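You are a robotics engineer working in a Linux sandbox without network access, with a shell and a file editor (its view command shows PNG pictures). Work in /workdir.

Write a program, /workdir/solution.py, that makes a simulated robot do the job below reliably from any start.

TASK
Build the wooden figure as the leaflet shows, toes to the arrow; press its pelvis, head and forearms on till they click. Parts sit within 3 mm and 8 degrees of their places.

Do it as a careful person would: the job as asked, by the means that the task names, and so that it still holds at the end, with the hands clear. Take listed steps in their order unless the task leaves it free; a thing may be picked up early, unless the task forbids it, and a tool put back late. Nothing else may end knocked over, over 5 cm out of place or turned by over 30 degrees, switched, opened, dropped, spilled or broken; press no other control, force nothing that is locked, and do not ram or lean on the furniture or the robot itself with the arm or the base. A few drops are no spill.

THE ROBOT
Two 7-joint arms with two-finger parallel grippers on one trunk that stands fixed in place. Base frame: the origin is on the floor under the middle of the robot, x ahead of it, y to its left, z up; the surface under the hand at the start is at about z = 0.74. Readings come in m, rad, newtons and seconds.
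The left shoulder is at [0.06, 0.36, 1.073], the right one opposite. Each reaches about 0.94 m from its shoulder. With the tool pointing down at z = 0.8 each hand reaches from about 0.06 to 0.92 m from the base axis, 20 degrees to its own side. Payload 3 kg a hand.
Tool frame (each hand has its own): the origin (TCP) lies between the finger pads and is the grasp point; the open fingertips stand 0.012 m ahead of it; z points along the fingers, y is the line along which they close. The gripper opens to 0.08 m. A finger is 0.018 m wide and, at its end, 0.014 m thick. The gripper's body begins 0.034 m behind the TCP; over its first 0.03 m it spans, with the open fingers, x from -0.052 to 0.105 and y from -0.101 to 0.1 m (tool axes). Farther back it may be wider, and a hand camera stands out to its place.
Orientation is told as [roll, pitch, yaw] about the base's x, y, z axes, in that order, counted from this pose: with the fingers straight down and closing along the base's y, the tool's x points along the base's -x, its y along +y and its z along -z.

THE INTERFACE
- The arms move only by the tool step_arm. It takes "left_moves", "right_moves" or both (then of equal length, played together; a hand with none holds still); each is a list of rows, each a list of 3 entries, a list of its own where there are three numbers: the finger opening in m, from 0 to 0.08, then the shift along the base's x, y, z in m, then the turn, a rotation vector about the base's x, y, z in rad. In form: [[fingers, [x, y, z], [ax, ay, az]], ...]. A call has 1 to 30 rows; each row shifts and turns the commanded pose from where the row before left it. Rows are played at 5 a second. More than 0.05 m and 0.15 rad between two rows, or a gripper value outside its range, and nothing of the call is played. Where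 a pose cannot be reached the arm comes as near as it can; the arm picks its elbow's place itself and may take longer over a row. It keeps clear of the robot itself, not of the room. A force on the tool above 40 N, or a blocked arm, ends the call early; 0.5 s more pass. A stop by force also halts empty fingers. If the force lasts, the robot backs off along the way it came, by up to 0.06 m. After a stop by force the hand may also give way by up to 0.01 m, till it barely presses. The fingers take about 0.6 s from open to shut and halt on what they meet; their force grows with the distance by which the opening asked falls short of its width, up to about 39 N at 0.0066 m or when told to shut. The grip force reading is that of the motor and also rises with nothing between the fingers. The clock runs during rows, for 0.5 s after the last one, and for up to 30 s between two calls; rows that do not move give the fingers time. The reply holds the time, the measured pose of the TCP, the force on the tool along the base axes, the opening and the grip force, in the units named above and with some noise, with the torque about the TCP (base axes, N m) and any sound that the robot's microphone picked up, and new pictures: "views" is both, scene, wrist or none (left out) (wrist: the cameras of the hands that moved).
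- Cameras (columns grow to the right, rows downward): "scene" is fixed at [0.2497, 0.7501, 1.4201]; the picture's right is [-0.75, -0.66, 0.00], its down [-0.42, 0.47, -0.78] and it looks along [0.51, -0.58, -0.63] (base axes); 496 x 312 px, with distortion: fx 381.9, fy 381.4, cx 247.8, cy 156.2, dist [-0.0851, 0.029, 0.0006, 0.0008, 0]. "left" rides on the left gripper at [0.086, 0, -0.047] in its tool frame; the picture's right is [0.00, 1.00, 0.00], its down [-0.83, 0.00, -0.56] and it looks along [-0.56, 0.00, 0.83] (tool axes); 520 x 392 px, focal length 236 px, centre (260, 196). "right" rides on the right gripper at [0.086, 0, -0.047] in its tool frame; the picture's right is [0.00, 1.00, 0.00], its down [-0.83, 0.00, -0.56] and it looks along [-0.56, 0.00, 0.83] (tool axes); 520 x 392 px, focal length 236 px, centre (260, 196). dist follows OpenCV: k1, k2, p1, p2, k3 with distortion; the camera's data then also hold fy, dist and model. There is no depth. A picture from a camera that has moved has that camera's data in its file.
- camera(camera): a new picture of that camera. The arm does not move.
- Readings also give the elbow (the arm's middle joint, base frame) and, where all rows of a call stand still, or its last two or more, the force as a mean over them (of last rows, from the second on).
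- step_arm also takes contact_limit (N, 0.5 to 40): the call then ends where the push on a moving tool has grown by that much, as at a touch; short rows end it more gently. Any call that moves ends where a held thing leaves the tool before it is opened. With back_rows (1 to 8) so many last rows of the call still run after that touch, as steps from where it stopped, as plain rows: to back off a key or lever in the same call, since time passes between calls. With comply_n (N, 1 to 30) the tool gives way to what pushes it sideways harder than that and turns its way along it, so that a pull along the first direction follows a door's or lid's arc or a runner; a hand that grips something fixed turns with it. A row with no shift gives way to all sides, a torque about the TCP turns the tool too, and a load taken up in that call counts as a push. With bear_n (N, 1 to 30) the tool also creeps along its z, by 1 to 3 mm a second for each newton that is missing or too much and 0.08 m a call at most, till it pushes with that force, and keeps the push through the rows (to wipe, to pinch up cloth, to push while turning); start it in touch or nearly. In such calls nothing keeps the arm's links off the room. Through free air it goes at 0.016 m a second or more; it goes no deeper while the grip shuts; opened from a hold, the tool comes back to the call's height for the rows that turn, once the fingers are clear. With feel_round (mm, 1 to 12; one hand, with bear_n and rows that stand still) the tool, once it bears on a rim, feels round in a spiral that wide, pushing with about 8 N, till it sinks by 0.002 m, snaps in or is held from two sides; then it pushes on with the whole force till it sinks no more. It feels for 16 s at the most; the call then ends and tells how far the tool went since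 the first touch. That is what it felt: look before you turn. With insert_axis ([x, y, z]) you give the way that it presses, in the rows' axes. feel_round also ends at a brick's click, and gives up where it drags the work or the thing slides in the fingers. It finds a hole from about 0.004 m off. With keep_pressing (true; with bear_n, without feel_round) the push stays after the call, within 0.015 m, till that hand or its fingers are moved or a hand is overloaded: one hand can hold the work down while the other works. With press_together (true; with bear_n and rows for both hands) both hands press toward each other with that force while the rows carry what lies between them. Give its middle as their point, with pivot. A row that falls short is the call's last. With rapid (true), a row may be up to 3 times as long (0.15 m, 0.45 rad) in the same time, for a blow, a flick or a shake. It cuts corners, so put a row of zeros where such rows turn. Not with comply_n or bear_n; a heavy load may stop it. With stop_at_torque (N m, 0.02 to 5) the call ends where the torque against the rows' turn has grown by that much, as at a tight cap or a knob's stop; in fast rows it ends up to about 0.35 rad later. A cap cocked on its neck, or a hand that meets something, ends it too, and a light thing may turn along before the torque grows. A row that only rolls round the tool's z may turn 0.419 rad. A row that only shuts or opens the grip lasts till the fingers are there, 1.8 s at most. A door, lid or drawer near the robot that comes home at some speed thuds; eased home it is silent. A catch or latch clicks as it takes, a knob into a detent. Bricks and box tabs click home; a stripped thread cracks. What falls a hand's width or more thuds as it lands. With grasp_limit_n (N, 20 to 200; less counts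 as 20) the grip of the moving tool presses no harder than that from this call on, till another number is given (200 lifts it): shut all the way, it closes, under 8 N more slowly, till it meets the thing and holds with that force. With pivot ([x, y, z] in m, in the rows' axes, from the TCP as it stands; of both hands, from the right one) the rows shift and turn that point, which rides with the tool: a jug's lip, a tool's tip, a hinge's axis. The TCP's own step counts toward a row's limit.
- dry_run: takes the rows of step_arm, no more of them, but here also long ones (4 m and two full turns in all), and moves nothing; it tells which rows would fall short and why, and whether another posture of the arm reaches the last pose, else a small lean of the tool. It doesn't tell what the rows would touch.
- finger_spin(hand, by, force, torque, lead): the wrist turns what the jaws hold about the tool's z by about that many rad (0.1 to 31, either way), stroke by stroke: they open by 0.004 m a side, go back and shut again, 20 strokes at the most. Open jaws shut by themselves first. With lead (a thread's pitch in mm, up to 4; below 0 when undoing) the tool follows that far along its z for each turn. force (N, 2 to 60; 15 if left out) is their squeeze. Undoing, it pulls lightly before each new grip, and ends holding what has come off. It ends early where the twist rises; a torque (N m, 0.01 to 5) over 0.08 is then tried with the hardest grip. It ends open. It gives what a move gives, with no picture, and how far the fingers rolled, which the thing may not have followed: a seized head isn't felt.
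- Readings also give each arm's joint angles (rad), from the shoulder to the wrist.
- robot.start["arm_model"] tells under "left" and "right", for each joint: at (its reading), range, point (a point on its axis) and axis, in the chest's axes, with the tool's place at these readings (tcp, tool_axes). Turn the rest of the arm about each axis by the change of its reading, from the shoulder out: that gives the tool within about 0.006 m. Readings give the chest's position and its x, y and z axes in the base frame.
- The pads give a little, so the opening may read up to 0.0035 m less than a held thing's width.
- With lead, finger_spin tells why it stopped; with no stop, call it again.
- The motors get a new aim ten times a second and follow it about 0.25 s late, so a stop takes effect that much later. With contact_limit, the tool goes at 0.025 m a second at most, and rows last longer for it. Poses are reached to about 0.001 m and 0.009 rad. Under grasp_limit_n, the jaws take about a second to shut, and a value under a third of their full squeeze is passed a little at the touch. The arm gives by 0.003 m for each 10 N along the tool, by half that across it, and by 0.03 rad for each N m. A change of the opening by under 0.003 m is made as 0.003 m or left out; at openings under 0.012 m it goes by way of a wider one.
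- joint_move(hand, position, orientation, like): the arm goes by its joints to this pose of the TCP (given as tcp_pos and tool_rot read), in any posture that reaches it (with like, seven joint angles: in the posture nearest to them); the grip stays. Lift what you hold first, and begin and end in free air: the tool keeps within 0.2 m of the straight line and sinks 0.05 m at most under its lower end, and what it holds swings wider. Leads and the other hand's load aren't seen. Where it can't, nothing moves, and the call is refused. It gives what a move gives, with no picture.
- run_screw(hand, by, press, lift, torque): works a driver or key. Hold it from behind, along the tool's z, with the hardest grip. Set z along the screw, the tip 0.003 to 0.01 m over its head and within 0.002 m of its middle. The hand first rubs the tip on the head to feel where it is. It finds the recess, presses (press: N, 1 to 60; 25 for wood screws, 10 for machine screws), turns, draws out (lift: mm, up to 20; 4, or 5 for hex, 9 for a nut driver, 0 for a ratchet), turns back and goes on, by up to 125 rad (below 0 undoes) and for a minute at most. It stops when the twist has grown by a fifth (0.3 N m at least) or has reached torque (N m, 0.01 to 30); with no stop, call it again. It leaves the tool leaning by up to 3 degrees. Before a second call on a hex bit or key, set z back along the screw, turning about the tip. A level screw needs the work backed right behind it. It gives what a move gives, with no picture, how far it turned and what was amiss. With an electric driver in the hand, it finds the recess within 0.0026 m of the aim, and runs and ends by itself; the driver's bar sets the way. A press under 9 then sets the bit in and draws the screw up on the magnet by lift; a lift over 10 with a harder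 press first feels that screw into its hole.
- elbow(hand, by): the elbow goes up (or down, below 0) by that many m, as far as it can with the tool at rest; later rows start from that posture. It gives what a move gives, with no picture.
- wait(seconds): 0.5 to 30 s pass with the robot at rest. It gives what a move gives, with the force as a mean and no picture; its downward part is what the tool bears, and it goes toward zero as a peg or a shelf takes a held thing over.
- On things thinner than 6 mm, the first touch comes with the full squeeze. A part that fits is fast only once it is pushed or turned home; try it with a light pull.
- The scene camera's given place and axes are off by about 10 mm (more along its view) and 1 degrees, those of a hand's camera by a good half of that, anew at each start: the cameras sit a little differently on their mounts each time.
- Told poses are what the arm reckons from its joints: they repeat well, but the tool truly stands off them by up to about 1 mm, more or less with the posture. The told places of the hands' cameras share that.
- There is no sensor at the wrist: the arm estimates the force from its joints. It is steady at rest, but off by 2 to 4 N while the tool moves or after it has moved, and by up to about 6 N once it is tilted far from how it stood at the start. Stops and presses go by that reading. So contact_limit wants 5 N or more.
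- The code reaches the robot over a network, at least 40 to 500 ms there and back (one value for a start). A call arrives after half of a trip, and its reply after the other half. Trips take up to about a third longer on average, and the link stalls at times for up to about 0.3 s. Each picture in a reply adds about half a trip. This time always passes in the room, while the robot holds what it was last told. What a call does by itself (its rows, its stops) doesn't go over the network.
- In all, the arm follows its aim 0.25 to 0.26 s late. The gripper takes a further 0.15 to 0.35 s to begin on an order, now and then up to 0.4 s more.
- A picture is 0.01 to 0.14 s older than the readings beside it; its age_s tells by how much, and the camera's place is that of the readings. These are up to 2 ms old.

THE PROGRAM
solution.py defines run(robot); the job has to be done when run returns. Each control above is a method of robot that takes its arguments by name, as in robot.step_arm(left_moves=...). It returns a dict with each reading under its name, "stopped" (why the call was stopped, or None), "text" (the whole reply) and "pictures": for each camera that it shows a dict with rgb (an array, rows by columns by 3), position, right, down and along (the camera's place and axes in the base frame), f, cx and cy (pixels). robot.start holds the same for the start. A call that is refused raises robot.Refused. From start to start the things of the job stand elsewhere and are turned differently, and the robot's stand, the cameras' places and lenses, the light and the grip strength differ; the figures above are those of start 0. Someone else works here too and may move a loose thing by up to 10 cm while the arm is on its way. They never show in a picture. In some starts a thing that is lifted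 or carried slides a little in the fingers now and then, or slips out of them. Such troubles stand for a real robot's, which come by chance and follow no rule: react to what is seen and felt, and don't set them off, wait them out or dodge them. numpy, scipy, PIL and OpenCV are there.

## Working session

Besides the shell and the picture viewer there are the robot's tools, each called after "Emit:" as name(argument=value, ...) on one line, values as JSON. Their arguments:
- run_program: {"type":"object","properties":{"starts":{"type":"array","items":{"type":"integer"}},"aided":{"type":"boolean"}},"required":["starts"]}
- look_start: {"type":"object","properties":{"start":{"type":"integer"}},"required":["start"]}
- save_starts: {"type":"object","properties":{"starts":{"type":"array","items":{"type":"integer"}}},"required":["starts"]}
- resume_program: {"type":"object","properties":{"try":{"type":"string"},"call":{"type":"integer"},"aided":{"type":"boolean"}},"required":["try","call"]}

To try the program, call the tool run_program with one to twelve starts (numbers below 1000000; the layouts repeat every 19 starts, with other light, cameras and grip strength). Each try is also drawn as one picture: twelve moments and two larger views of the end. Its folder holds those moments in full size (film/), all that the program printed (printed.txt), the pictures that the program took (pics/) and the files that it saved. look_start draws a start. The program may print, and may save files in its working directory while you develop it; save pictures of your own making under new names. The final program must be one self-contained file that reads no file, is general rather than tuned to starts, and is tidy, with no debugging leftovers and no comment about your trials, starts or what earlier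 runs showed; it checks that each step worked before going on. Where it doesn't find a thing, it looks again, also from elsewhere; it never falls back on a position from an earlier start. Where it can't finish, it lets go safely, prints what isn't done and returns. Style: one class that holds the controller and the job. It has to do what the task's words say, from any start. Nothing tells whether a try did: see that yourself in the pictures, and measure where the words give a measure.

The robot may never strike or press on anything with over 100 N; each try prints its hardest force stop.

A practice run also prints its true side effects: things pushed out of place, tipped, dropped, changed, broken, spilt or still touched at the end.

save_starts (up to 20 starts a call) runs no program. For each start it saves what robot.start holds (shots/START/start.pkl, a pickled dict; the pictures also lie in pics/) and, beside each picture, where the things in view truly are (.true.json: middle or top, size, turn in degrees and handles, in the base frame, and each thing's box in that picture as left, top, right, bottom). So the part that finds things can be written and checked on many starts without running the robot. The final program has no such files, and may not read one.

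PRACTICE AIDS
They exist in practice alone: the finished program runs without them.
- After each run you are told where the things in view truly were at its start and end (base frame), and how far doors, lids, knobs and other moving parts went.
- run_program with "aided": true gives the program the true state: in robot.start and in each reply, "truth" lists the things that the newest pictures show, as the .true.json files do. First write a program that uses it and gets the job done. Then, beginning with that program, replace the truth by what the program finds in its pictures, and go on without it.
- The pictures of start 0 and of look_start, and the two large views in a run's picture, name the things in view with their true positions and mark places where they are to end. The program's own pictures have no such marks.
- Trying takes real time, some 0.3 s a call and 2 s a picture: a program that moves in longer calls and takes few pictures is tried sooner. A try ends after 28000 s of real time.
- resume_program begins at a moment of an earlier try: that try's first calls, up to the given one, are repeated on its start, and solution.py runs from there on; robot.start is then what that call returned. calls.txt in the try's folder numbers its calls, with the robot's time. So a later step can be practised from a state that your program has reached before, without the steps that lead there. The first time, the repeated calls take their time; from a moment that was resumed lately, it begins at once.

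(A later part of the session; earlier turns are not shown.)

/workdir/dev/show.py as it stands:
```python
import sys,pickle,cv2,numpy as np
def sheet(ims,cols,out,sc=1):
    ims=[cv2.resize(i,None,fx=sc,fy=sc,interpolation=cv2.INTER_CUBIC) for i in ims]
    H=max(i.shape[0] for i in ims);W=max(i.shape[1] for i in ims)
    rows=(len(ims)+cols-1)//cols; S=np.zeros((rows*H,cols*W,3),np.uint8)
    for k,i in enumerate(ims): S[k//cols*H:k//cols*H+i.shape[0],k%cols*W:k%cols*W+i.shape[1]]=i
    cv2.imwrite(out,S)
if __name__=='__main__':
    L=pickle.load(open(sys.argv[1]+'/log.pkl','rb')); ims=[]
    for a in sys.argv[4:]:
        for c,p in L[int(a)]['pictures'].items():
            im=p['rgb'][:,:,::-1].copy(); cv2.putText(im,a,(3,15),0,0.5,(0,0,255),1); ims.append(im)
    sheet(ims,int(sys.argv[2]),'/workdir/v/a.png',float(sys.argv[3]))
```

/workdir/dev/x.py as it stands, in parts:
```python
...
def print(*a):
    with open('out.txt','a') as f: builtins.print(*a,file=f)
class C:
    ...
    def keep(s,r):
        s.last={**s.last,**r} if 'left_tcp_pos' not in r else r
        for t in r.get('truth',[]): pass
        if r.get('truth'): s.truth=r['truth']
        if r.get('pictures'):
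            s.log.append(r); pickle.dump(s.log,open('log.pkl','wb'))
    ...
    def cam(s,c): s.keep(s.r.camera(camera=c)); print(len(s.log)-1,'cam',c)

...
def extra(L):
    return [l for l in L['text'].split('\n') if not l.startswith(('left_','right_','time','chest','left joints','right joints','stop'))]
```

```bash
cd /workdir; d=$(ls -d runs/* | tail -1); cat $d/out.txt | cut -c1-900; python3 dev/show.py $d 3 1.3 1 2 3
```

```text
{'stopped': None, 'text': 'left hand would fall short: row 2 (row 2: the arm is stretched; short by 0.33 m and 0.0 rad; no clear posture reaches the last pose from here)', 'left hand would fall short': 'row 2 (row 2: the arm is stretched; short by 0.33 m and 0.0 rad; no clear posture reaches the last pose from here)', 'truth': [{'name': 'figure base', 'centre': [0.73, 0.02, 0.832], 'size': [0.136, 0.136, 0.184], 'yaw': -90.0, 'tilt': 0, 'foot_top_z': [0.74, 0.924]}, {'name': 'figure foot', 'centre': [0.605, 0.202, 0.747], 'size': [0.02, 0.045, 0.015], 'yaw': 94.0, 'tilt': 0, 'foot_top_z': [0.74, 0.755]}, {'name': 'figure shin', 'centre': [0.882, -0.013, 0.769], 'size': [0.02, 0.02, 0.058], 'yaw': -130.0, 'tilt': 0, 'foot_top_z': [0.74, 0.798]}, {'name': 'knee ball', 'centre': [0.837, 0.127, 0.747], 'size': [0.018, 0.018, 0.014], 'yaw': -27.0, 'tilt': 0, 'foot_top_z': [0.74, 0.754]}, {'na
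{'stopped': None, 'text': 'left hand would fall short: row 2 (row 2: joint 7 at its end (1 is at the shoulder); short by 0.001 m and 0.384 rad; another posture of the arm reaches the last pose)', 'left hand would fall short': 'row 2 (row 2: joint 7 at its end (1 is at the shoulder); short by 0.001 m and 0.384 rad; another posture of the arm reaches the last pose)', 'truth': [{'name': 'figure base', 'centre': [0.73, 0.02, 0.832], 'size': [0.136, 0.136, 0.184], 'yaw': -90.0, 'tilt': 0, 'foot_top_z': [0.74, 0.924]}, {'name': 'figure foot', 'centre': [0.605, 0.202, 0.747], 'size': [0.02, 0.045, 0.015], 'yaw': 94.0, 'tilt': 0, 'foot_top_z': [0.74, 0.755]}, {'name': 'figure shin', 'centre': [0.882, -0.013, 0.769], 'size': [0.02, 0.02, 0.058], 'yaw': -130.0, 'tilt': 0, 'foot_top_z': [0.74, 0.798]}, {'name': 'knee ball', 'centre': [0.837, 0.127, 0.747], 'size': [0.018, 0.018, 0.014], 'yaw': -27.
{'stopped': None, 'text': 'every row is in reach', 'every row is in reach': '', 'truth': [{'name': 'figure base', 'centre': [0.73, 0.02, 0.832], 'size': [0.136, 0.136, 0.184], 'yaw': -90.0, 'tilt': 0, 'foot_top_z': [0.74, 0.924]}, {'name': 'figure foot', 'centre': [0.605, 0.202, 0.747], 'size': [0.02, 0.045, 0.015], 'yaw': 94.0, 'tilt': 0, 'foot_top_z': [0.74, 0.755]}, {'name': 'figure shin', 'centre': [0.882, -0.013, 0.769], 'size': [0.02, 0.02, 0.058], 'yaw': -130.0, 'tilt': 0, 'foot_top_z': [0.74, 0.798]}, {'name': 'knee ball', 'centre': [0.837, 0.127, 0.747], 'size': [0.018, 0.018, 0.014], 'yaw': -27.0, 'tilt': 0, 'foot_top_z': [0.74, 0.754]}, {'name': 'figure thigh', 'centre': [0.568, 0.442, 0.769], 'size': [0.024, 0.024, 0.058], 'yaw': 132.0, 'tilt': 0, 'foot_top_z': [0.74, 0.798]}, {'name': 'figure foot', 'centre': [0.605, 0.105, 0.747], 'size': [0.02, 0.045, 0.015], 'yaw': -145.0
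0 r 1.1499 [ 0.4 -0.1 -0.1] [0 0 0]  3.8 [0.6, -0.3, 0.0] 0.0799
0 l 1.1499 [ 0.4  0.  -0.1] [ 0  0 -2]  5.9 [0.5, 0.4, -0.7] 0.0799
    [0.12, -0.183, 0.094, 2.07, 0.017, 1.253, 0.206] [0.082, 0.35, 1.399]
0 l 1.0499 [-0.7  0.5 -0.1] [-6 -2  4]  8.4 [0.9, 1.8, -1.3] 0.0799
    [-0.34, -0.168, 0.777, 2.445, -1.141, 0.234, 1.532] [0.0839, 0.3072, 1.394]
0 l 1.0002 [0.2 0.5 0.2] [-1  5  3]  10.8 [-0.1, 3.1, -1.1] 0.0799
    [-0.538, 0.778, 1.367, 2.22, -2.278, 1.241, 2.073] [0.302, 0.4101, 1.2861]
0 l 0.9995 [-0.1 -0.3 -0.5] [ 5 -5  2]  12.7 [-1.7, 4.2, -2.3] 0.0799
    [-0.506, 1.063, 1.325, 2.309, -2.845, 1.665, 2.072] [0.3488, 0.428, 1.209]
0 l 0.9828 [ 0.2 -1.7 22.8] [13 10  2]  13.6 [-1.6, 4.2, 0.2] 0.0799 left hand out of reach, approached as far as the arm can: row 1 (row 1: joint 5, 7 at its end (1 is at the shoulder); short by 0.022 m and 0.017 rad)
    [-0.487, 1.087, 1.297, 2.3, -2.857, 1.669, 2.07] [0.3541, 0.4261, 1.2]
1 cam scene
1 l 1.0996 [-0.8  1.  -0.4] [0 0 2]  15.6 [0.1, 4.5, -2.9] 0.0799
    [-0.641, 1.021, 1.564, 2.316, -2.712, 1.592, 1.936] [0.3249, 0.455, 1.238]
1 l 1.0994 [ 1.2 -0.5 -0.6] [0 0 2]  19.5 [-1.4, 4.8, -1.1] 0.0799
    [-0.565, 0.539, 1.417, 2.264, -2.433, 1.354, 0.672] [0.2502, 0.384, 1.3381]
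1 l 1.0998 [-0.7 -0.9 -0.2] [-1  4  2]  23.4 [-0.5, 4.9, -2.0] 0.0799
    [-0.372, 0.274, 1.175, 2.239, -2.3, 1.18, -0.749] [0.196, 0.331, 1.369]
1 l 1.1002 [-0.2  0.5  0.2] [0 2 2]  27.3 [-0.2, 3.9, -1.9] 0.0799
    [-0.576, 0.536, 1.426, 2.269, -2.431, 1.353, 0.672] [0.248, 0.3852, 1.339]
1 l 1.0993 [-0.3  0.8 -0.7] [2 1 3]  31.2 [-0.1, 4.2, -2.3] 0.0799
    [-0.639, 0.998, 1.559, 2.313, -2.697, 1.587, 1.95] [0.3231, 0.4519, 1.2432]
1 l 1.1502 [ 0.3 -0.4  0.2] [-4 -2 -2]  35.1 [-0.1, -0.3, -0.2] 0.0799
    [-1.082, 1.314, 2.082, 1.965, -1.112, 1.913, 1.03] [0.262, 0.587, 1.1919]
1 l 1.1498 [ 0.9 -0.2 -0.2] [-5  9 -3]  39.0 [-1.2, -0.5, -1.1] 0.0799
    [-1.717, 0.4, 2.087, 2.049, -0.349, 1.319, 2.065] [0.1189, 0.4551, 1.3801]
1 l 1.0802 [-0.6  0.   0.2] [2 5 5]  41.7 [-3.0, 1.0, 2.4] 0.0799
    [-1.042, 0.524, 1.428, 2.079, 0.463, 0.745, 1.557] [0.2149, 0.4639, 1.341]
1 r 1.1502 [-0.2 -0.4  0.2] [-2 -2 -1]  45.6 [-0.2, -1.0, 0.9] 0.0799
    [-0.154, -0.38, 0.154, 2.26, 0.058, 1.257, 1.543] [0.0211, -0.3411, 1.3969]
1 r 1.0791 [-0.4 -0.3 -0.9] [0 3 6]  48.3 [-2.0, 0.5, 0.0] 0.0799
    [0.037, 0.134, 0.199, 2.016, 1.007, 1.04, 1.236] [0.1821, -0.3391, 1.3752]
2 cam scene
2 l 1.0499 [-0.2  0.1 -0.1] [-2 -4  1]  50.1 [-2.9, 0.2, 2.7] 0.0799
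    [-0.869, 0.572, 1.326, 2.075, 0.454, 0.634, 1.555] [0.2419, 0.4521, 1.3279]
2 r 1.0498 [ 0.1  1.  -0.2] [ 0  1 -5]  51.6 [-1.0, -0.1, -0.2] 0.0799
    [0.087, 0.201, 0.237, 2.011, 1.049, 0.93, 1.227] [0.199, -0.3281, 1.3669]
2 r 1.1504 [-0.2 -0.3  0.4] [ 2 -3  5]  54.9 [0.6, 1.2, 0.4] 0.0799
    [-0.216, -0.347, 0.01, 2.236, 0.007, 1.251, 1.358] [0.031, -0.3531, 1.398]
2 l 1.1504 [0.5 0.9 0.4] [ 3 -2 -1]  57.6 [1.3, 0.5, 0.6] 0.0799
    [-1.836, 0.346, 2.178, 2.061, -0.297, 1.293, 2.023] [0.1089, 0.438, 1.3861]
2 l 1.1504 [ 0.  -1.5  0.4] [ 7 -2  3]  61.5 [1.6, -0.1, 0.2] 0.0799
    [-1.552, 0.548, 2.004, 2.042, -0.51, 1.379, 0.627] [0.1369, 0.4941, 1.361]
2 l 1.1501 [0.7 0.  0.1] [ 0  5 -3]  65.4 [1.3, 0.2, 0.5] 0.0799
    [-1.321, 0.881, 1.965, 2.004, -0.789, 1.576, -0.745] [0.189, 0.5579, 1.2988]
2 l 1.0797 [-0.1 -0.6 -0.3] [ 0 -1  4]  68.1 [-1.3, 2.5, 2.0] 0.0799
    [-1.059, 1.358, 1.676, 2.051, -0.763, 0.862, -0.784] [0.2819, 0.5881, 1.1482]
2 l 1.0983 [ 1.8 10.7 -1.7] [ 57  28 -82]  73.5 [-1.7, 3.2, -1.0] 0.0799 left hand out of reach, approached as far as the arm can: row 10 (row 10: joint 5 at its end (1 is at the shoulder); short by 0.01 m and 0.105 rad)
    [-0.113, 0.063, 0.663, 2.231, 2.857, 0.661, -2.991] [0.1499, 0.3189, 1.3839]
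3 cam scene
```

View /workdir/v/a.png

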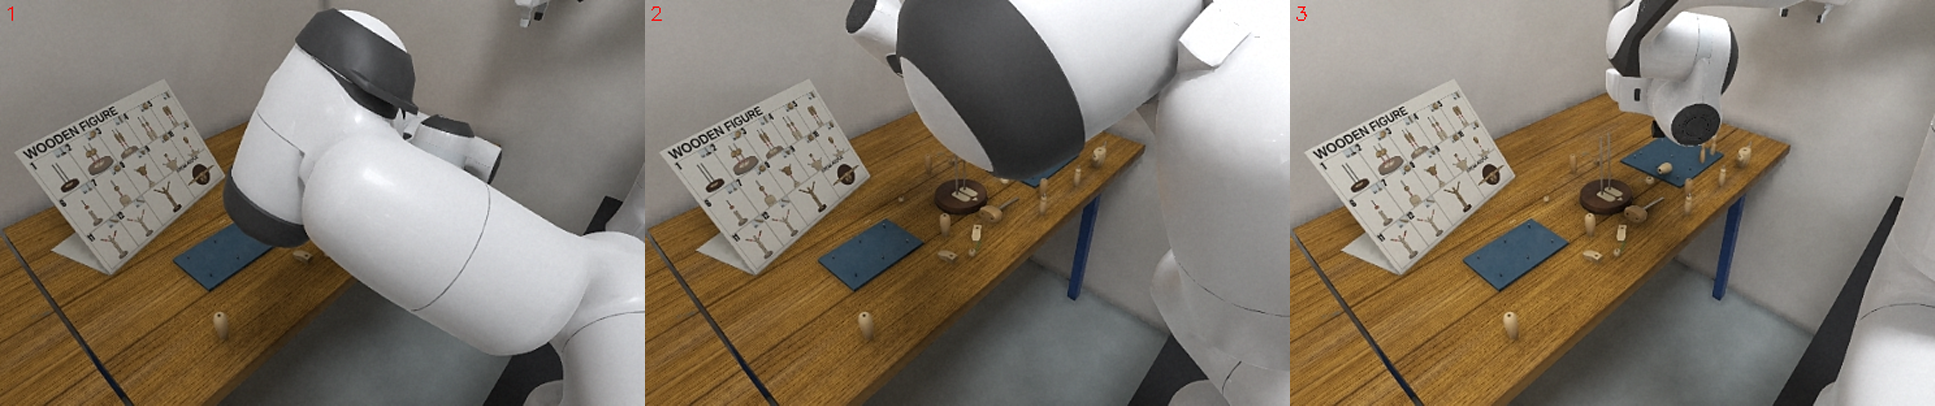

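```bash
cd /workdir; cat > dev/kin.py <<'E'
import numpy as np
from scipy.spatial.transform import Rotation

X, Y, Z = np.eye(3)
TOOL_DOWN = np.diag([-1.0, 1.0, -1.0])
REST = np.array([0.0, 0.0, 0.0, 2.1, 0.0, 1.2, -0.8])


def unit(v):
    return np.asarray(v, float) / (np.linalg.norm(v, axis=-1, keepdims=True) + 1e-12)


def pose(position=(0, 0, 0), rotation=np.eye(3)):
    T = np.eye(4)
    T[:3, :3], T[:3, 3] = rotation, position
    return T


def turn(axis, angle):
    return pose(rotation=Rotation.from_rotvec(np.multiply(axis, angle)).as_matrix())


def frame(position, z, x):
    """The pose at position with the given z axis and its x axis as near to x as it can be."""
    z = unit(z)
    y = unit(np.cross(z, x))
    return pose(position, np.column_stack([np.cross(y, z), y, z]))


def inv(T):
    return np.linalg.inv(T)


def apply(T, points):
    return np.asarray(points, float) @ T[:3, :3].T + T[:3, 3]


def arm_from(start, hand):
    model = start["arm_model"][hand]
    chest = pose(start["chest position"], Rotation.from_matrix(np.transpose(start["chest axes"])).as_matrix())
    axes = unit(np.array(model["axis"]) @ chest[:3, :3].T)
    cross = np.array([np.cross(np.eye(3), a) for a in axes])
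    tool = chest @ pose(model["tcp"], Rotation.from_matrix(np.transpose(model["tool_axes"])).as_matrix())
    return dict(at=np.array(model["at"]), range=np.array(model["range"]), axes=axes, cross=cross,
                points=apply(chest, model["point"]), tool=tool)


def forward(arm, q):
    """Joint places, joint axes and tool poses for rows of joint angles."""
    angle = (q - arm["at"])[..., None, None]
    step = np.zeros(q.shape + (4, 4))
    step[..., :3, :3] = np.eye(3) + np.sin(angle) * arm["cross"] + (1 - np.cos(angle)) * (arm["cross"] @ arm["cross"])
    step[..., :3, 3] = arm["points"] - (step[..., :3, :3] @ arm["points"][..., None])[..., 0]
    step[..., 3, 3] = 1
    for j in range(1, 7):
        step[:, j] = step[:, j - 1] @ step[:, j]
    points = (step[..., :3, :3] @ arm["points"][..., None])[..., 0] + step[..., :3, 3]
    return points, (step[..., :3, :3] @ arm["axes"][..., None])[..., 0], step[:, 6] @ arm["tool"]


def settle(arm, goals, q, steps, margin=0.15, pull=0.15):
    """Damped least squares from q to the goal poses; gives the joint angles and which goals were met."""
    low, high = arm["range"][:, 0] + margin, arm["range"][:, 1] - margin
    low[3] = 0.75
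    stiffness = np.array([0.3, 0.3, 1.0, 0.0, 0.3, 0.1, 0.1])
    for k in range(steps + 1):
        points, axes, tool = forward(arm, q)
        twist = Rotation.from_matrix(goals[:, :3, :3] @ tool[:, :3, :3].transpose(0, 2, 1)).as_rotvec()
        error = np.concatenate([goals[:, :3, 3] - tool[:, :3, 3], 0.25 * twist], 1)
        if k == steps:
            return q, np.linalg.norm(error, axis=1) < 0.0015
        J = np.concatenate([np.cross(axes, tool[:, None, :3, 3] - points), 0.25 * axes], 2).transpose(0, 2, 1)
        J = J * np.where((q <= low) | (q >= high), 0.2, 1.0)[:, None]
        wish = (stiffness * (REST - q) + 3 * (np.maximum(low + 0.3 - q, 0) - np.maximum(q - high + 0.3, 0)))
        wish = wish * (pull if k < steps - 4 else 0.0)
        need = error - (J @ wish[..., None])[..., 0]
        dq = wish + (J.transpose(0, 2, 1) @ np.linalg.solve(J @ J.transpose(0, 2, 1) + 1e-4 * np.eye(6), need[..., None]))[..., 0]
        q = np.clip(q + dq / np.maximum(1, abs(dq).max(1, keepdims=True) / 0.5), low, high)


def postures(arm, goals):
    """For each goal, several joint solutions (rows) and their costs, infinite where there is none."""
    seeds = [(q5, q6, q7) for q5, q6 in ((0, 0.9), (1.9, 1.0), (-1.9, 1.0), (0, 2.5)) for q7 in (-2.3, 0.7)]
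    q = np.tile(REST, (len(goals), len(seeds), 1))
    q[..., 4:] = seeds
    out = goals[:, :3, 3] - 0.2 * goals[:, :3, 2] - arm["points"][0]
    q[..., 0] = -np.arctan2(out[:, 1], out[:, 0])[:, None]
    q, met = settle(arm, np.repeat(goals, len(seeds), 0), q.reshape(-1, 7), 26)
    slack = np.minimum(q - arm["range"][:, 0], arm["range"][:, 1] - q).min(1)
    cost = 0.3 * q[:, 2] ** 2 + 0.1 * q[:, 4] ** 2 + 4 * np.maximum(0.45 - slack, 0) + np.maximum(1.2 - q[:, 3], 0)
    return q.reshape(len(goals), -1, 7), np.where(met, cost, np.inf).reshape(len(goals), -1)
E
cat > dev/t1.py <<'E'
from kin import *
import pickle,time
np.set_printoptions(precision=2,suppress=True,linewidth=200)
st=pickle.load(open('/workdir/shots/7/start.pkl','rb'))
s,k=np.sin(np.radians(40)),np.cos(np.radians(40))
for h,sg in [('left',1),('right',-1)]:
    a=arm_from(st,h)
    G=[frame([.55,.25*sg,1.15],-Z,-X)]
    for x in (0.52,0.62,0.74):
        G+=[frame([x,0,.93],X,-Z),frame([x,0,.93],[1,0,-.5],-Z),frame([x,0,.93],X,Z),frame([x,.11*sg,1.08],[0,-k*sg,-s],[0,-sg,0]),frame([x,.11*sg,1.08],[0,-k*sg,-s],[0,sg,0]),frame([x,0,1.07],-Z,-X)]
    t=time.time();q,c=postures(a,np.array(G));print(time.time()-t)
    for i in range(len(G)):
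        j=c[i].argmin(); P,_,_=forward(a,q[i,j][None]); print(G[i][:3,3],G[i][:3,2],G[i][:3,0],'|',q[i,j],c[i,j].round(2),np.isfinite(c[i]).sum(),P[0,4])
E
python3 dev/t1.py
```

```text
0.020298480987548828
[0.55 0.25 1.15] [-0. -0. -1.] [-1.  0.  0.] | [ 0.18 -0.18  0.04  2.07  0.01  1.25  0.21] 0.0 7 [0.46 0.27 1.36]
[0.52 0.   0.93] [1. 0. 0.] [ 0.  0. -1.] | [ 0.93  0.38 -0.01  2.37 -2.18  1.33 -3.46] 1.53 2 [0.31 0.03 1.01]
[0.52 0.   0.93] [ 0.89  0.   -0.45] [-0.45  0.   -0.89] | [ 1.9   0.91 -0.91  2.29  1.22 -0.42  0.09] 1.56 7 [0.3  0.01 0.94]
[0.52 0.   0.93] [1. 0. 0.] [-0.  0.  1.] | [ 0.83  0.38  0.09  2.37 -2.2   1.36 -0.33] 0.49 6 [0.31 0.03 1.01]
[0.52 0.11 1.08] [ 0.   -0.77 -0.64] [ 0.   -0.64  0.77] | [ 0.24 -0.15  0.05  2.35  1.09  0.99  1.19] 0.12 4 [0.44 0.25 1.24]
[0.52 0.11 1.08] [ 0.   -0.77 -0.64] [ 0.    0.64 -0.77] | [ 0.34 -0.15 -0.05  2.35  1.08  0.98 -1.94] 0.12 8 [0.44 0.25 1.24]
[0.52 0.   1.07] [-0. -0. -1.] [-1.  0.  0.] | [ 0.56  0.11  0.11  1.93 -0.01  1.1   0.67] 0.0 7 [0.45 0.05 1.28]
[0.62 0.   0.93] [1. 0. 0.] [ 0.  0. -1.] | [ 0.88  0.51 -0.13  2.13 -2.3   1.17 -3.47] 1.61 2 [0.41 0.03 1.01]
[0.62 0.   0.93] [ 0.89  0.   -0.45] [-0.45  0.   -0.89] | [ 1.76  1.23 -1.1   1.83  2.19 -0.09 -0.84] 0.84 8 [ 0.41 -0.07  0.97]
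[0.62 0.   0.93] [1. 0. 0.] [-0.  0.  1.] | [ 0.72  0.51  0.03  2.13 -2.33  1.22 -0.37] 0.54 5 [0.41 0.03 1.01]
[0.62 0.11 1.08] [ 0.   -0.77 -0.64] [ 0.   -0.64  0.77] | [0.17 0.13 0.06 2.02 1.03 1.05 1.23] 0.11 4 [0.54 0.25 1.24]
[0.62 0.11 1.08] [ 0.   -0.77 -0.64] [ 0.    0.64 -0.77] | [ 0.18  0.13  0.05  2.02  1.03  1.05 -1.91] 0.11 8 [0.54 0.25 1.24]
[0.62 0.   1.07] [-0. -0. -1.] [-1.  0.  0.] | [ 0.55  0.36  0.03  1.58 -0.01  1.2   0.58] 0.0 7 [0.55 0.05 1.28]
[0.74 0.   0.93] [1. 0. 0.] [ 0.  0. -1.] | [ 0.86  0.74 -0.3   1.73 -2.33  0.92 -3.46] 1.62 2 [0.53 0.03 1.01]
[0.74 0.   0.93] [ 0.89  0.   -0.45] [-0.45  0.   -0.89] | [ 1.36  1.13 -0.93  1.77  0.65 -0.22  0.46] 0.7 8 [0.52 0.04 0.95]
[0.74 0.   0.93] [1. 0. 0.] [-0.  0.  1.] | [ 0.67  0.71 -0.08  1.75 -2.4   1.   -0.4 ] 0.58 5 [0.53 0.03 1.01]
[0.74 0.11 1.08] [ 0.   -0.77 -0.64] [ 0.   -0.64  0.77] | [0.1  0.48 0.1  1.52 0.92 1.15 1.35] 0.09 4 [0.65 0.26 1.23]
[0.74 0.11 1.08] [ 0.   -0.77 -0.64] [ 0.    0.64 -0.77] | [ 0.07  0.49  0.13  1.52  0.9   1.14 -1.79] 0.09 8 [0.65 0.26 1.23]
[0.74 0.   1.07] [-0. -0. -1.] [-1.  0.  0.] | [ 0.49  0.86 -0.    0.77  0.    1.51  0.49] 0.43 7 [0.66 0.04 1.28]
0.0195162296295166
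[ 0.55 -0.25  1.15] [-0. -0. -1.] [-1.  0.  0.] | [ 0.14 -0.18  0.07  2.07  0.01  1.25  0.21] 0.0 7 [ 0.46 -0.27  1.36]
[0.52 0.   0.93] [1. 0. 0.] [ 0.  0. -1.] | [-0.94 -1.35  1.77  2.26 -1.73  0.3  -3.03] 1.53 1 [0.31 0.01 1.02]
[0.52 0.   0.93] [ 0.89  0.   -0.45] [-0.45  0.   -0.89] | [-1.11 -0.99  1.74  2.18 -1.93 -0.02 -3.2 ] 1.3 8 [ 0.37 -0.01  1.1 ]
[0.52 0.   0.93] [1. 0. 0.] [-0.  0.  1.] | [-0.95 -1.33  1.78  2.26 -1.74  0.31  0.11] 1.48 2 [0.31 0.01 1.02]
[ 0.52 -0.11  1.08] [ 0.    0.77 -0.64] [0.   0.64 0.77] | [ 0.21 -0.15  0.07  2.35  1.09  0.99  1.19] 0.12 6 [ 0.44 -0.25  1.24]
[ 0.52 -0.11  1.08] [ 0.    0.77 -0.64] [ 0.   -0.64 -0.77] | [ 0.33 -0.15 -0.03  2.35  1.08  0.98 -1.94] 0.12 6 [ 0.44 -0.25  1.24]
[0.52 0.   1.07] [-0. -0. -1.] [-1.  0.  0.] | [ 0.46  0.11  0.21  1.93 -0.03  1.1   0.68] 0.01 8 [ 0.45 -0.06  1.28]
[0.62 0.   0.93] [1. 0. 0.] [ 0.  0. -1.] | [ 0.87  0.51 -0.13  2.13 -2.3   1.17 -3.47] 1.62 1 [ 0.41 -0.03  1.01]
[0.62 0.   0.93] [ 0.89  0.   -0.45] [-0.45  0.   -0.89] | [ 1.55  0.92 -0.79  2.04  1.12 -0.42 -0.  ] 1.49 8 [0.4  0.   0.94]
[0.62 0.   0.93] [1. 0. 0.] [-0.  0.  1.] | [ 0.59  0.51  0.16  2.14 -2.36  1.26 -0.4 ] 0.57 2 [ 0.41 -0.03  1.01]
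[ 0.62 -0.11  1.08] [ 0.    0.77 -0.64] [0.   0.64 0.77] | [0.19 0.13 0.04 2.02 1.03 1.05 1.23] 0.11 6 [ 0.54 -0.25  1.24]
[ 0.62 -0.11  1.08] [ 0.    0.77 -0.64] [ 0.   -0.64 -0.77] | [ 0.18  0.13  0.05  2.02  1.03  1.05 -1.91] 0.11 6 [ 0.54 -0.25  1.24]
[0.62 0.   1.07] [-0. -0. -1.] [-1.  0.  0.] | [ 0.48  0.37  0.11  1.57 -0.04  1.2   0.6 ] 0.0 8 [ 0.55 -0.05  1.28]
[0.74 0.   0.93] [1. 0. 0.] [ 0.  0. -1.] | [ 0.86  0.74 -0.3   1.73 -2.33  0.92 -3.46] 1.63 1 [ 0.53 -0.03  1.01]
[0.74 0.   0.93] [ 0.89  0.   -0.45] [-0.45  0.   -0.89] | [ 1.34  1.15 -0.86  1.65  1.17 -0.21 -0.07] 0.69 8 [0.52 0.01 0.94]
[0.74 0.   0.93] [1. 0. 0.] [-0.  0.  1.] | [ 0.59  0.71  0.02  1.76 -2.43  1.03 -0.43] 0.65 2 [ 0.53 -0.04  1.01]
[ 0.74 -0.11  1.08] [ 0.    0.77 -0.64] [0.   0.64 0.77] | [0.07 0.49 0.14 1.52 0.9  1.14 1.35] 0.09 6 [ 0.65 -0.26  1.23]
[ 0.74 -0.11  1.08] [ 0.    0.77 -0.64] [ 0.   -0.64 -0.77] | [ 0.07  0.49  0.13  1.52  0.9   1.14 -1.79] 0.09 6 [ 0.65 -0.26  1.23]
[0.74 0.   1.07] [-0. -0. -1.] [-1.  0.  0.] | [ 0.48  0.86  0.01  0.76 -0.01  1.52  0.49] 0.44 7 [ 0.66 -0.04  1.28]
```

```bash
cd /workdir; sed -i 's/q\[..., 0\] = -np.arctan2(out\[:, 1\], out\[:, 0\])\[:, None\]/q[..., 0] = arm["axes"][0, 2] * np.arctan2(out[:, 1], out[:, 0])[:, None]/' dev/kin.py
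cat > solution.py <<'E'
import sys; sys.path.insert(0,'/workdir/dev')
from x import C,print,extra,rpy
from kin import *
np.set_printoptions(precision=3,suppress=True,linewidth=200)
def run(robot):
    c=C(robot); A={h:arm_from(robot.start,h) for h in('left','right')}
    s,k=np.sin(np.radians(40)),np.cos(np.radians(40))
    def go(T,h='left'):
        q,co=postures(A[h],T[None]); q=q[0,co[0].argmin()]
        q0=np.array(c.last[h+'_joint angles']); t0=c.last['time']
        P=forward(A[h],q0+np.linspace(0,1,20)[:,None]*(q-q0))[2][:,:3,3]
        d=unit(P[-1]-P[0]); off=np.linalg.norm(np.cross(P-P[0],d),axis=1).max(); sink=min(P[0,2],P[-1,2])-P[:,2].min()
        try: c.keep(robot.joint_move(hand=h,position=list(T[:3,3]),orientation=list(Rotation.from_matrix(T[:3,:3]@TOOL_DOWN).as_euler('xyz')),like=list(q)))
        except robot.Refused as e: print('refused',e,off,sink); return
        p,R=c.pose(h); q1=np.array(c.last[h+'_joint angles'])
        print(h[0],f'off {off:.2f} sink {sink:.2f} maxdq {abs(q-q0).max():.2f} dt {c.last["time"]-t0:.1f}',q1-q,1000*(p-T[:3,3]),1000*Rotation.from_matrix(R@T[:3,:3].T).as_rotvec(),c.last[h+'_contact_force'],c.last['stopped'],extra(c.last), 'fk',1000*(forward(A[h],q1[None])[2][0,:3,3]-p))
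    def down(d,h='left'):
        p,R=c.pose(h); c.go(h,p+[0,0,-d],R,views='none'); print('   ',c.last[h+'_joint angles'])
    go(frame([.33,-.42,1.15],-Z,-X),'right')
    go(frame([.55,.25,1.15],-Z,-X))
    go(frame([.55,.25,1.1],-Z,X+Y*0.5))
    go(frame([.55,.25,1.1],-Z,X-Y*0.5))
    go(frame([.6,0,1.05],X,Z)); down(0.06);down(0.05); c.cam('scene');down(-.11)
    go(frame([.6,0,1.05],X,-Z)); down(0.06);c.cam('scene');down(-.06)
    go(frame([.55,.25,1.1],-Z,-X))
    go(frame([.62,.11,1.08],[0,-k,-s],-Y))
    go(frame([.62,-.11,1.08],[0,k,-s],Y),'right');c.cam('scene')
    go(frame([.5,-.4,1.05],-Z,-X),'right')
    go(frame([.85,-.4,0.9],-Z,-X),'right')
    go(frame([.35,-.1,0.9],-Z,-X),'right')
    go(frame([.35,-.11,0.9],-Z,-X),'right')
E
```

```text
(no output)
```

Emit:
run_program(starts=[7], aided=true)

```text
start 7: the program ran to its end; ended at 51 s after 21 calls; force stops 0; side effects: none; picture: runs/008_start7/film.png
truly, at the start (base frame, m): figure base middle [0.73, 0.02, 0.832], turned -90.0 degrees; figure foot middle [0.605, 0.202, 0.747], turned 94.0 degrees; figure shin middle [0.882, -0.013, 0.769], turned -130.0 degrees; knee ball middle [0.837, 0.127, 0.747], turned -27.0 degrees; figure thigh middle [0.568, 0.442, 0.769], turned 132.0 degrees; figure foot middle [0.605, 0.105, 0.747], turned -145.0 degrees; figure shin middle [0.574, -0.117, 0.769], turned 61.0 degrees; knee ball middle [0.57, 0.16, 0.747], turned 163.0 degrees; figure thigh middle [0.66, 0.149, 0.769], turned 171.0 degrees; waist ball middle [0.692, -0.112, 0.748], turned 177.0 degrees; figure chest middle [0.546, -0.361, 0.77], turned 98.0 degrees; figure neck middle [0.872, -0.094, 0.746], turned -129.0 degrees; upper arm middle [0.542, -0.232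, 0.77], turned 150.0 degrees; upper arm middle [0.538, -0.062, 0.77], turned 47.0 degrees; figure pelvis middle [0.62, -0.015, 0.75], turned -1.0 degrees; figure head middle [0.685, -0.173, 0.761], turned -12.0 degrees
truly, at the end (base frame, m): figure base middle [0.73, 0.02, 0.832], turned -90.0 degrees; figure foot middle [0.605, 0.202, 0.747], turned 94.0 degrees; figure shin middle [0.882, -0.013, 0.769], turned -130.0 degrees; knee ball middle [0.837, 0.127, 0.747], turned -27.0 degrees; figure thigh middle [0.568, 0.442, 0.769], turned 132.0 degrees; figure foot middle [0.605, 0.105, 0.747], turned -145.0 degrees; figure shin middle [0.574, -0.117, 0.769], turned 61.0 degrees; knee ball middle [0.57, 0.16, 0.747], turned 163.0 degrees; figure thigh middle [0.66, 0.149, 0.769], turned 171.0 degrees; waist ball middle [0.692, -0.112, 0.748], turned 177.0 degrees; figure chest middle [0.546, -0.361, 0.77], turned 98.0 degrees; figure neck middle [0.872, -0.094, 0.746], turned -129.0 degrees; upper arm middle [0.542, -0.232, 0.77], turned 150.0 degrees; upper arm middle [0.538, -0.062, 0.77], turned 47.0 degrees; figure pelvis middle [0.62, -0.015, 0.75], turned -1.0 degrees; figure head middle [0.685, -0.173, 0.761], turned -12.0 degrees
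```

```bash
cd /workdir; d=$(ls -d runs/* | tail -1); cat $d/out.txt | cut -c1-400; python3 dev/show.py $d 3 1.3 1 2 3; head -20 $d/calls.txt | cut -c1-200
```

```text
r off 0.04 sink 0.00 maxdq 0.84 dt 2.2 [ 0.001 -0.002  0.001  0.001 -0.004 -0.002  0.   ] [-0.2  0.  -0.1] [-3.998 -2.004  1.996] [0.4, 0.7, 1.0] None [] fk [ 0.249 -0.304  0.456]
l off 0.01 sink 0.00 maxdq 0.38 dt 1.5 [-0.056 -0.001  0.052  0.001  0.011 -0.003 -0.008] [-0.4 -0.3  0.3] [ 0. -1.  0.] [1.6, 1.7, 0.1] None [] fk [ 0.737  0.121 -0.099]
l off 0.00 sink 0.00 maxdq 2.67 dt 4.5 [ 0.022  0.003 -0.02  -0.003 -0.007  0.001  0.001] [ 0.4  0.1 -0.2] [ 3.58   1.783 -3.055] [1.2, -0.3, -0.6] None [] fk [ 0.237 -0.118  0.043]
l off 0.00 sink 0.00 maxdq 0.92 dt 2.1 [ 0.011 -0.001 -0.011  0.001 -0.004 -0.004  0.003] [-0.1 -0.1  0. ] [ 0.893 -2.684 -0.943] [0.1, 0.4, -0.8] None [] fk [0.536 0.288 0.273]
l off 0.05 sink 0.00 maxdq 2.83 dt 4.7 [-0.017  0.002  0.019  0.002 -0.003  0.007  0.004] [-0.5 -0.4 -0.5] [-3.001 -2.325 -2.407] [-0.3, 4.6, -2.5] None [] fk [ 0.187  0.366 -0.332]
0 l 0.99 [0.4 0.4 0.5] [0 0 3]  16.7 [-1.5, 4.1, -0.9] 0.0799
    [0.658, 0.34, 0.117, 2.222, -2.297, 1.19, -0.449]
0 l 0.9403 [ 0.3 -0.3  0.3] [ 0  0 -1]  18.2 [-0.3, 4.4, -1.9] 0.0799
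    [0.668, 0.456, 0.115, 2.196, -2.323, 1.26, -0.386]
1 cam scene
1 l 1.0495 [-0.7  0.6 -0.8] [1 1 0]  20.4 [0.1, 4.6, -1.7] 0.0799
    [0.646, 0.213, 0.119, 2.229, -2.258, 1.101, -0.538]
l off 0.04 sink 0.05 maxdq 2.96 dt 4.9 [-0.026 -0.019  0.033  0.    -0.001  0.016 -0.016] [ 0.  -0.6 -0.3] [-0.136 -0.151  2.   ] [-1.1, 5.3, -2.2] None [] fk [-0.685 -1.144  0.357]
1 l 0.9897 [-0.3  1.   0. ] [0 0 0]  27.0 [-0.5, 4.0, -1.7] 0.0799
    [1.653, 0.557, -0.939, 2.171, -2.117, 0.857, -3.37]
2 cam scene
2 l 1.0499 [ 0.4 -0.5  0.2] [0 0 0]  29.0 [0.3, 4.3, -2.3] 0.0799
    [1.737, 0.408, -1.042, 2.187, -2.128, 0.834, -3.508]
l off 0.08 sink 0.03 maxdq 3.72 dt 5.9 [ 0.074  0.001 -0.069 -0.    -0.014 -0.002  0.015] [0.1 0.3 0.2] [ 2.004 -1.996  4.002] [0.2, 0.3, -1.5] None [] fk [ 0.294 -0.798 -0.06 ]
l off 0.02 sink 0.00 maxdq 1.03 dt 2.3 [ 0.076 -0.    -0.077 -0.001  0.005  0.004 -0.002] [ 0.  -0.1  0. ] [ 3.663 -1.292 -0.267] [-3.4, 1.2, 1.6] None [] fk [-0.099 -0.715  0.145]
r off 0.04 sink 0.00 maxdq 1.39 dt 2.8 [-0.039 -0.001  0.041  0.002 -0.005 -0.008  0.004] [0.  0.5 0.3] [-1.665  0.002 -2.204] [-1.4, 0.4, -0.3] None [] fk [ 0.356 -1.117  0.017]
3 cam scene
r off 0.01 sink 0.00 maxdq 1.32 dt 2.9 [ 0.004 -0.002 -0.003  0.003 -0.002 -0.003  0.003] [-0.4  0.4  0.3] [ 0. -3.  0.] [0.7, 0.1, -0.3] None [] fk [-0.168 -0.227 -0.558]
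r off 0.07 sink 0.00 maxdq 1.57 dt 3.5 [-0.004 -0.005  0.006  0.007 -0.006 -0.004  0.004] [-0.2  0.2  0.1] [-2.002 -1.998 -2.002] [-0.6, -0.3, 1.4] None [] fk [-0.009 -0.616  0.596]
r off 0.13 sink 0.00 maxdq 1.87 dt 3.9 [-0.016  0.002  0.017 -0.002  0.003  0.001  0.002] [-0.2  0.1 -0.1] [-2.     0.004 -4.   ] [2.3, 0.6, -0.3] None [] fk [ 0.242  0.134 -0.227]
r off 0.00 sink 0.00 maxdq 0.02 dt 0.9 [-0.012  0.002  0.011 -0.001  0.004  0.001 -0.   ] [0.4 0.2 0.1] [-1.996  2.004 -3.998] [1.1, 1.7, -0.3] None [] fk [-0.066 -0.766 -0.65 ]
1 2.2 s joint_move
2 3.7 s joint_move
3 8.2 s joint_move
4 10.3 s joint_move
5 15.0 s joint_move
6 16.7 s step_arm
7 18.2 s step_arm
8 18.4 s camera
9 20.4 s step_arm
10 25.3 s joint_move
11 27.0 s step_arm
12 27.2 s camera
13 29.0 s step_arm
14 34.9 s joint_move
15 37.2 s joint_move
16 40.0 s joint_move
17 40.1 s camera
18 42.9 s joint_move
19 46.4 s joint_move
20 50.3 s joint_move
```

View /workdir/v/a.png

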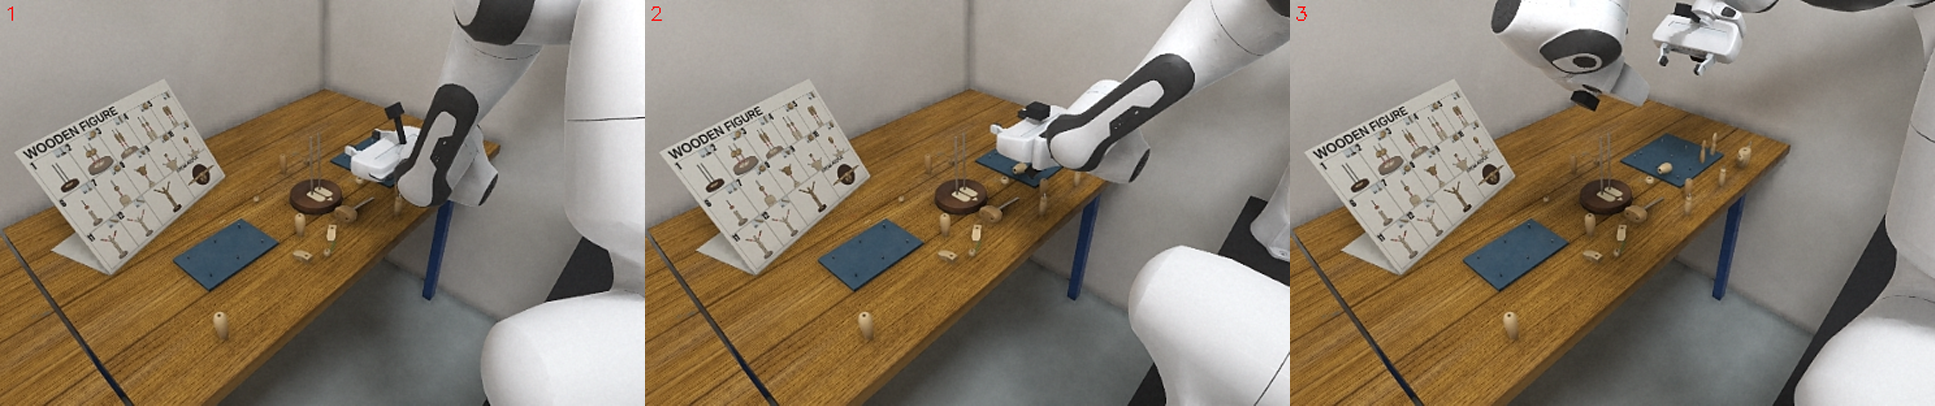

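```bash
cd /workdir; python3 dev/show.py runs/003_start0 2 1.7 39 40
```

```text
(no output)
```

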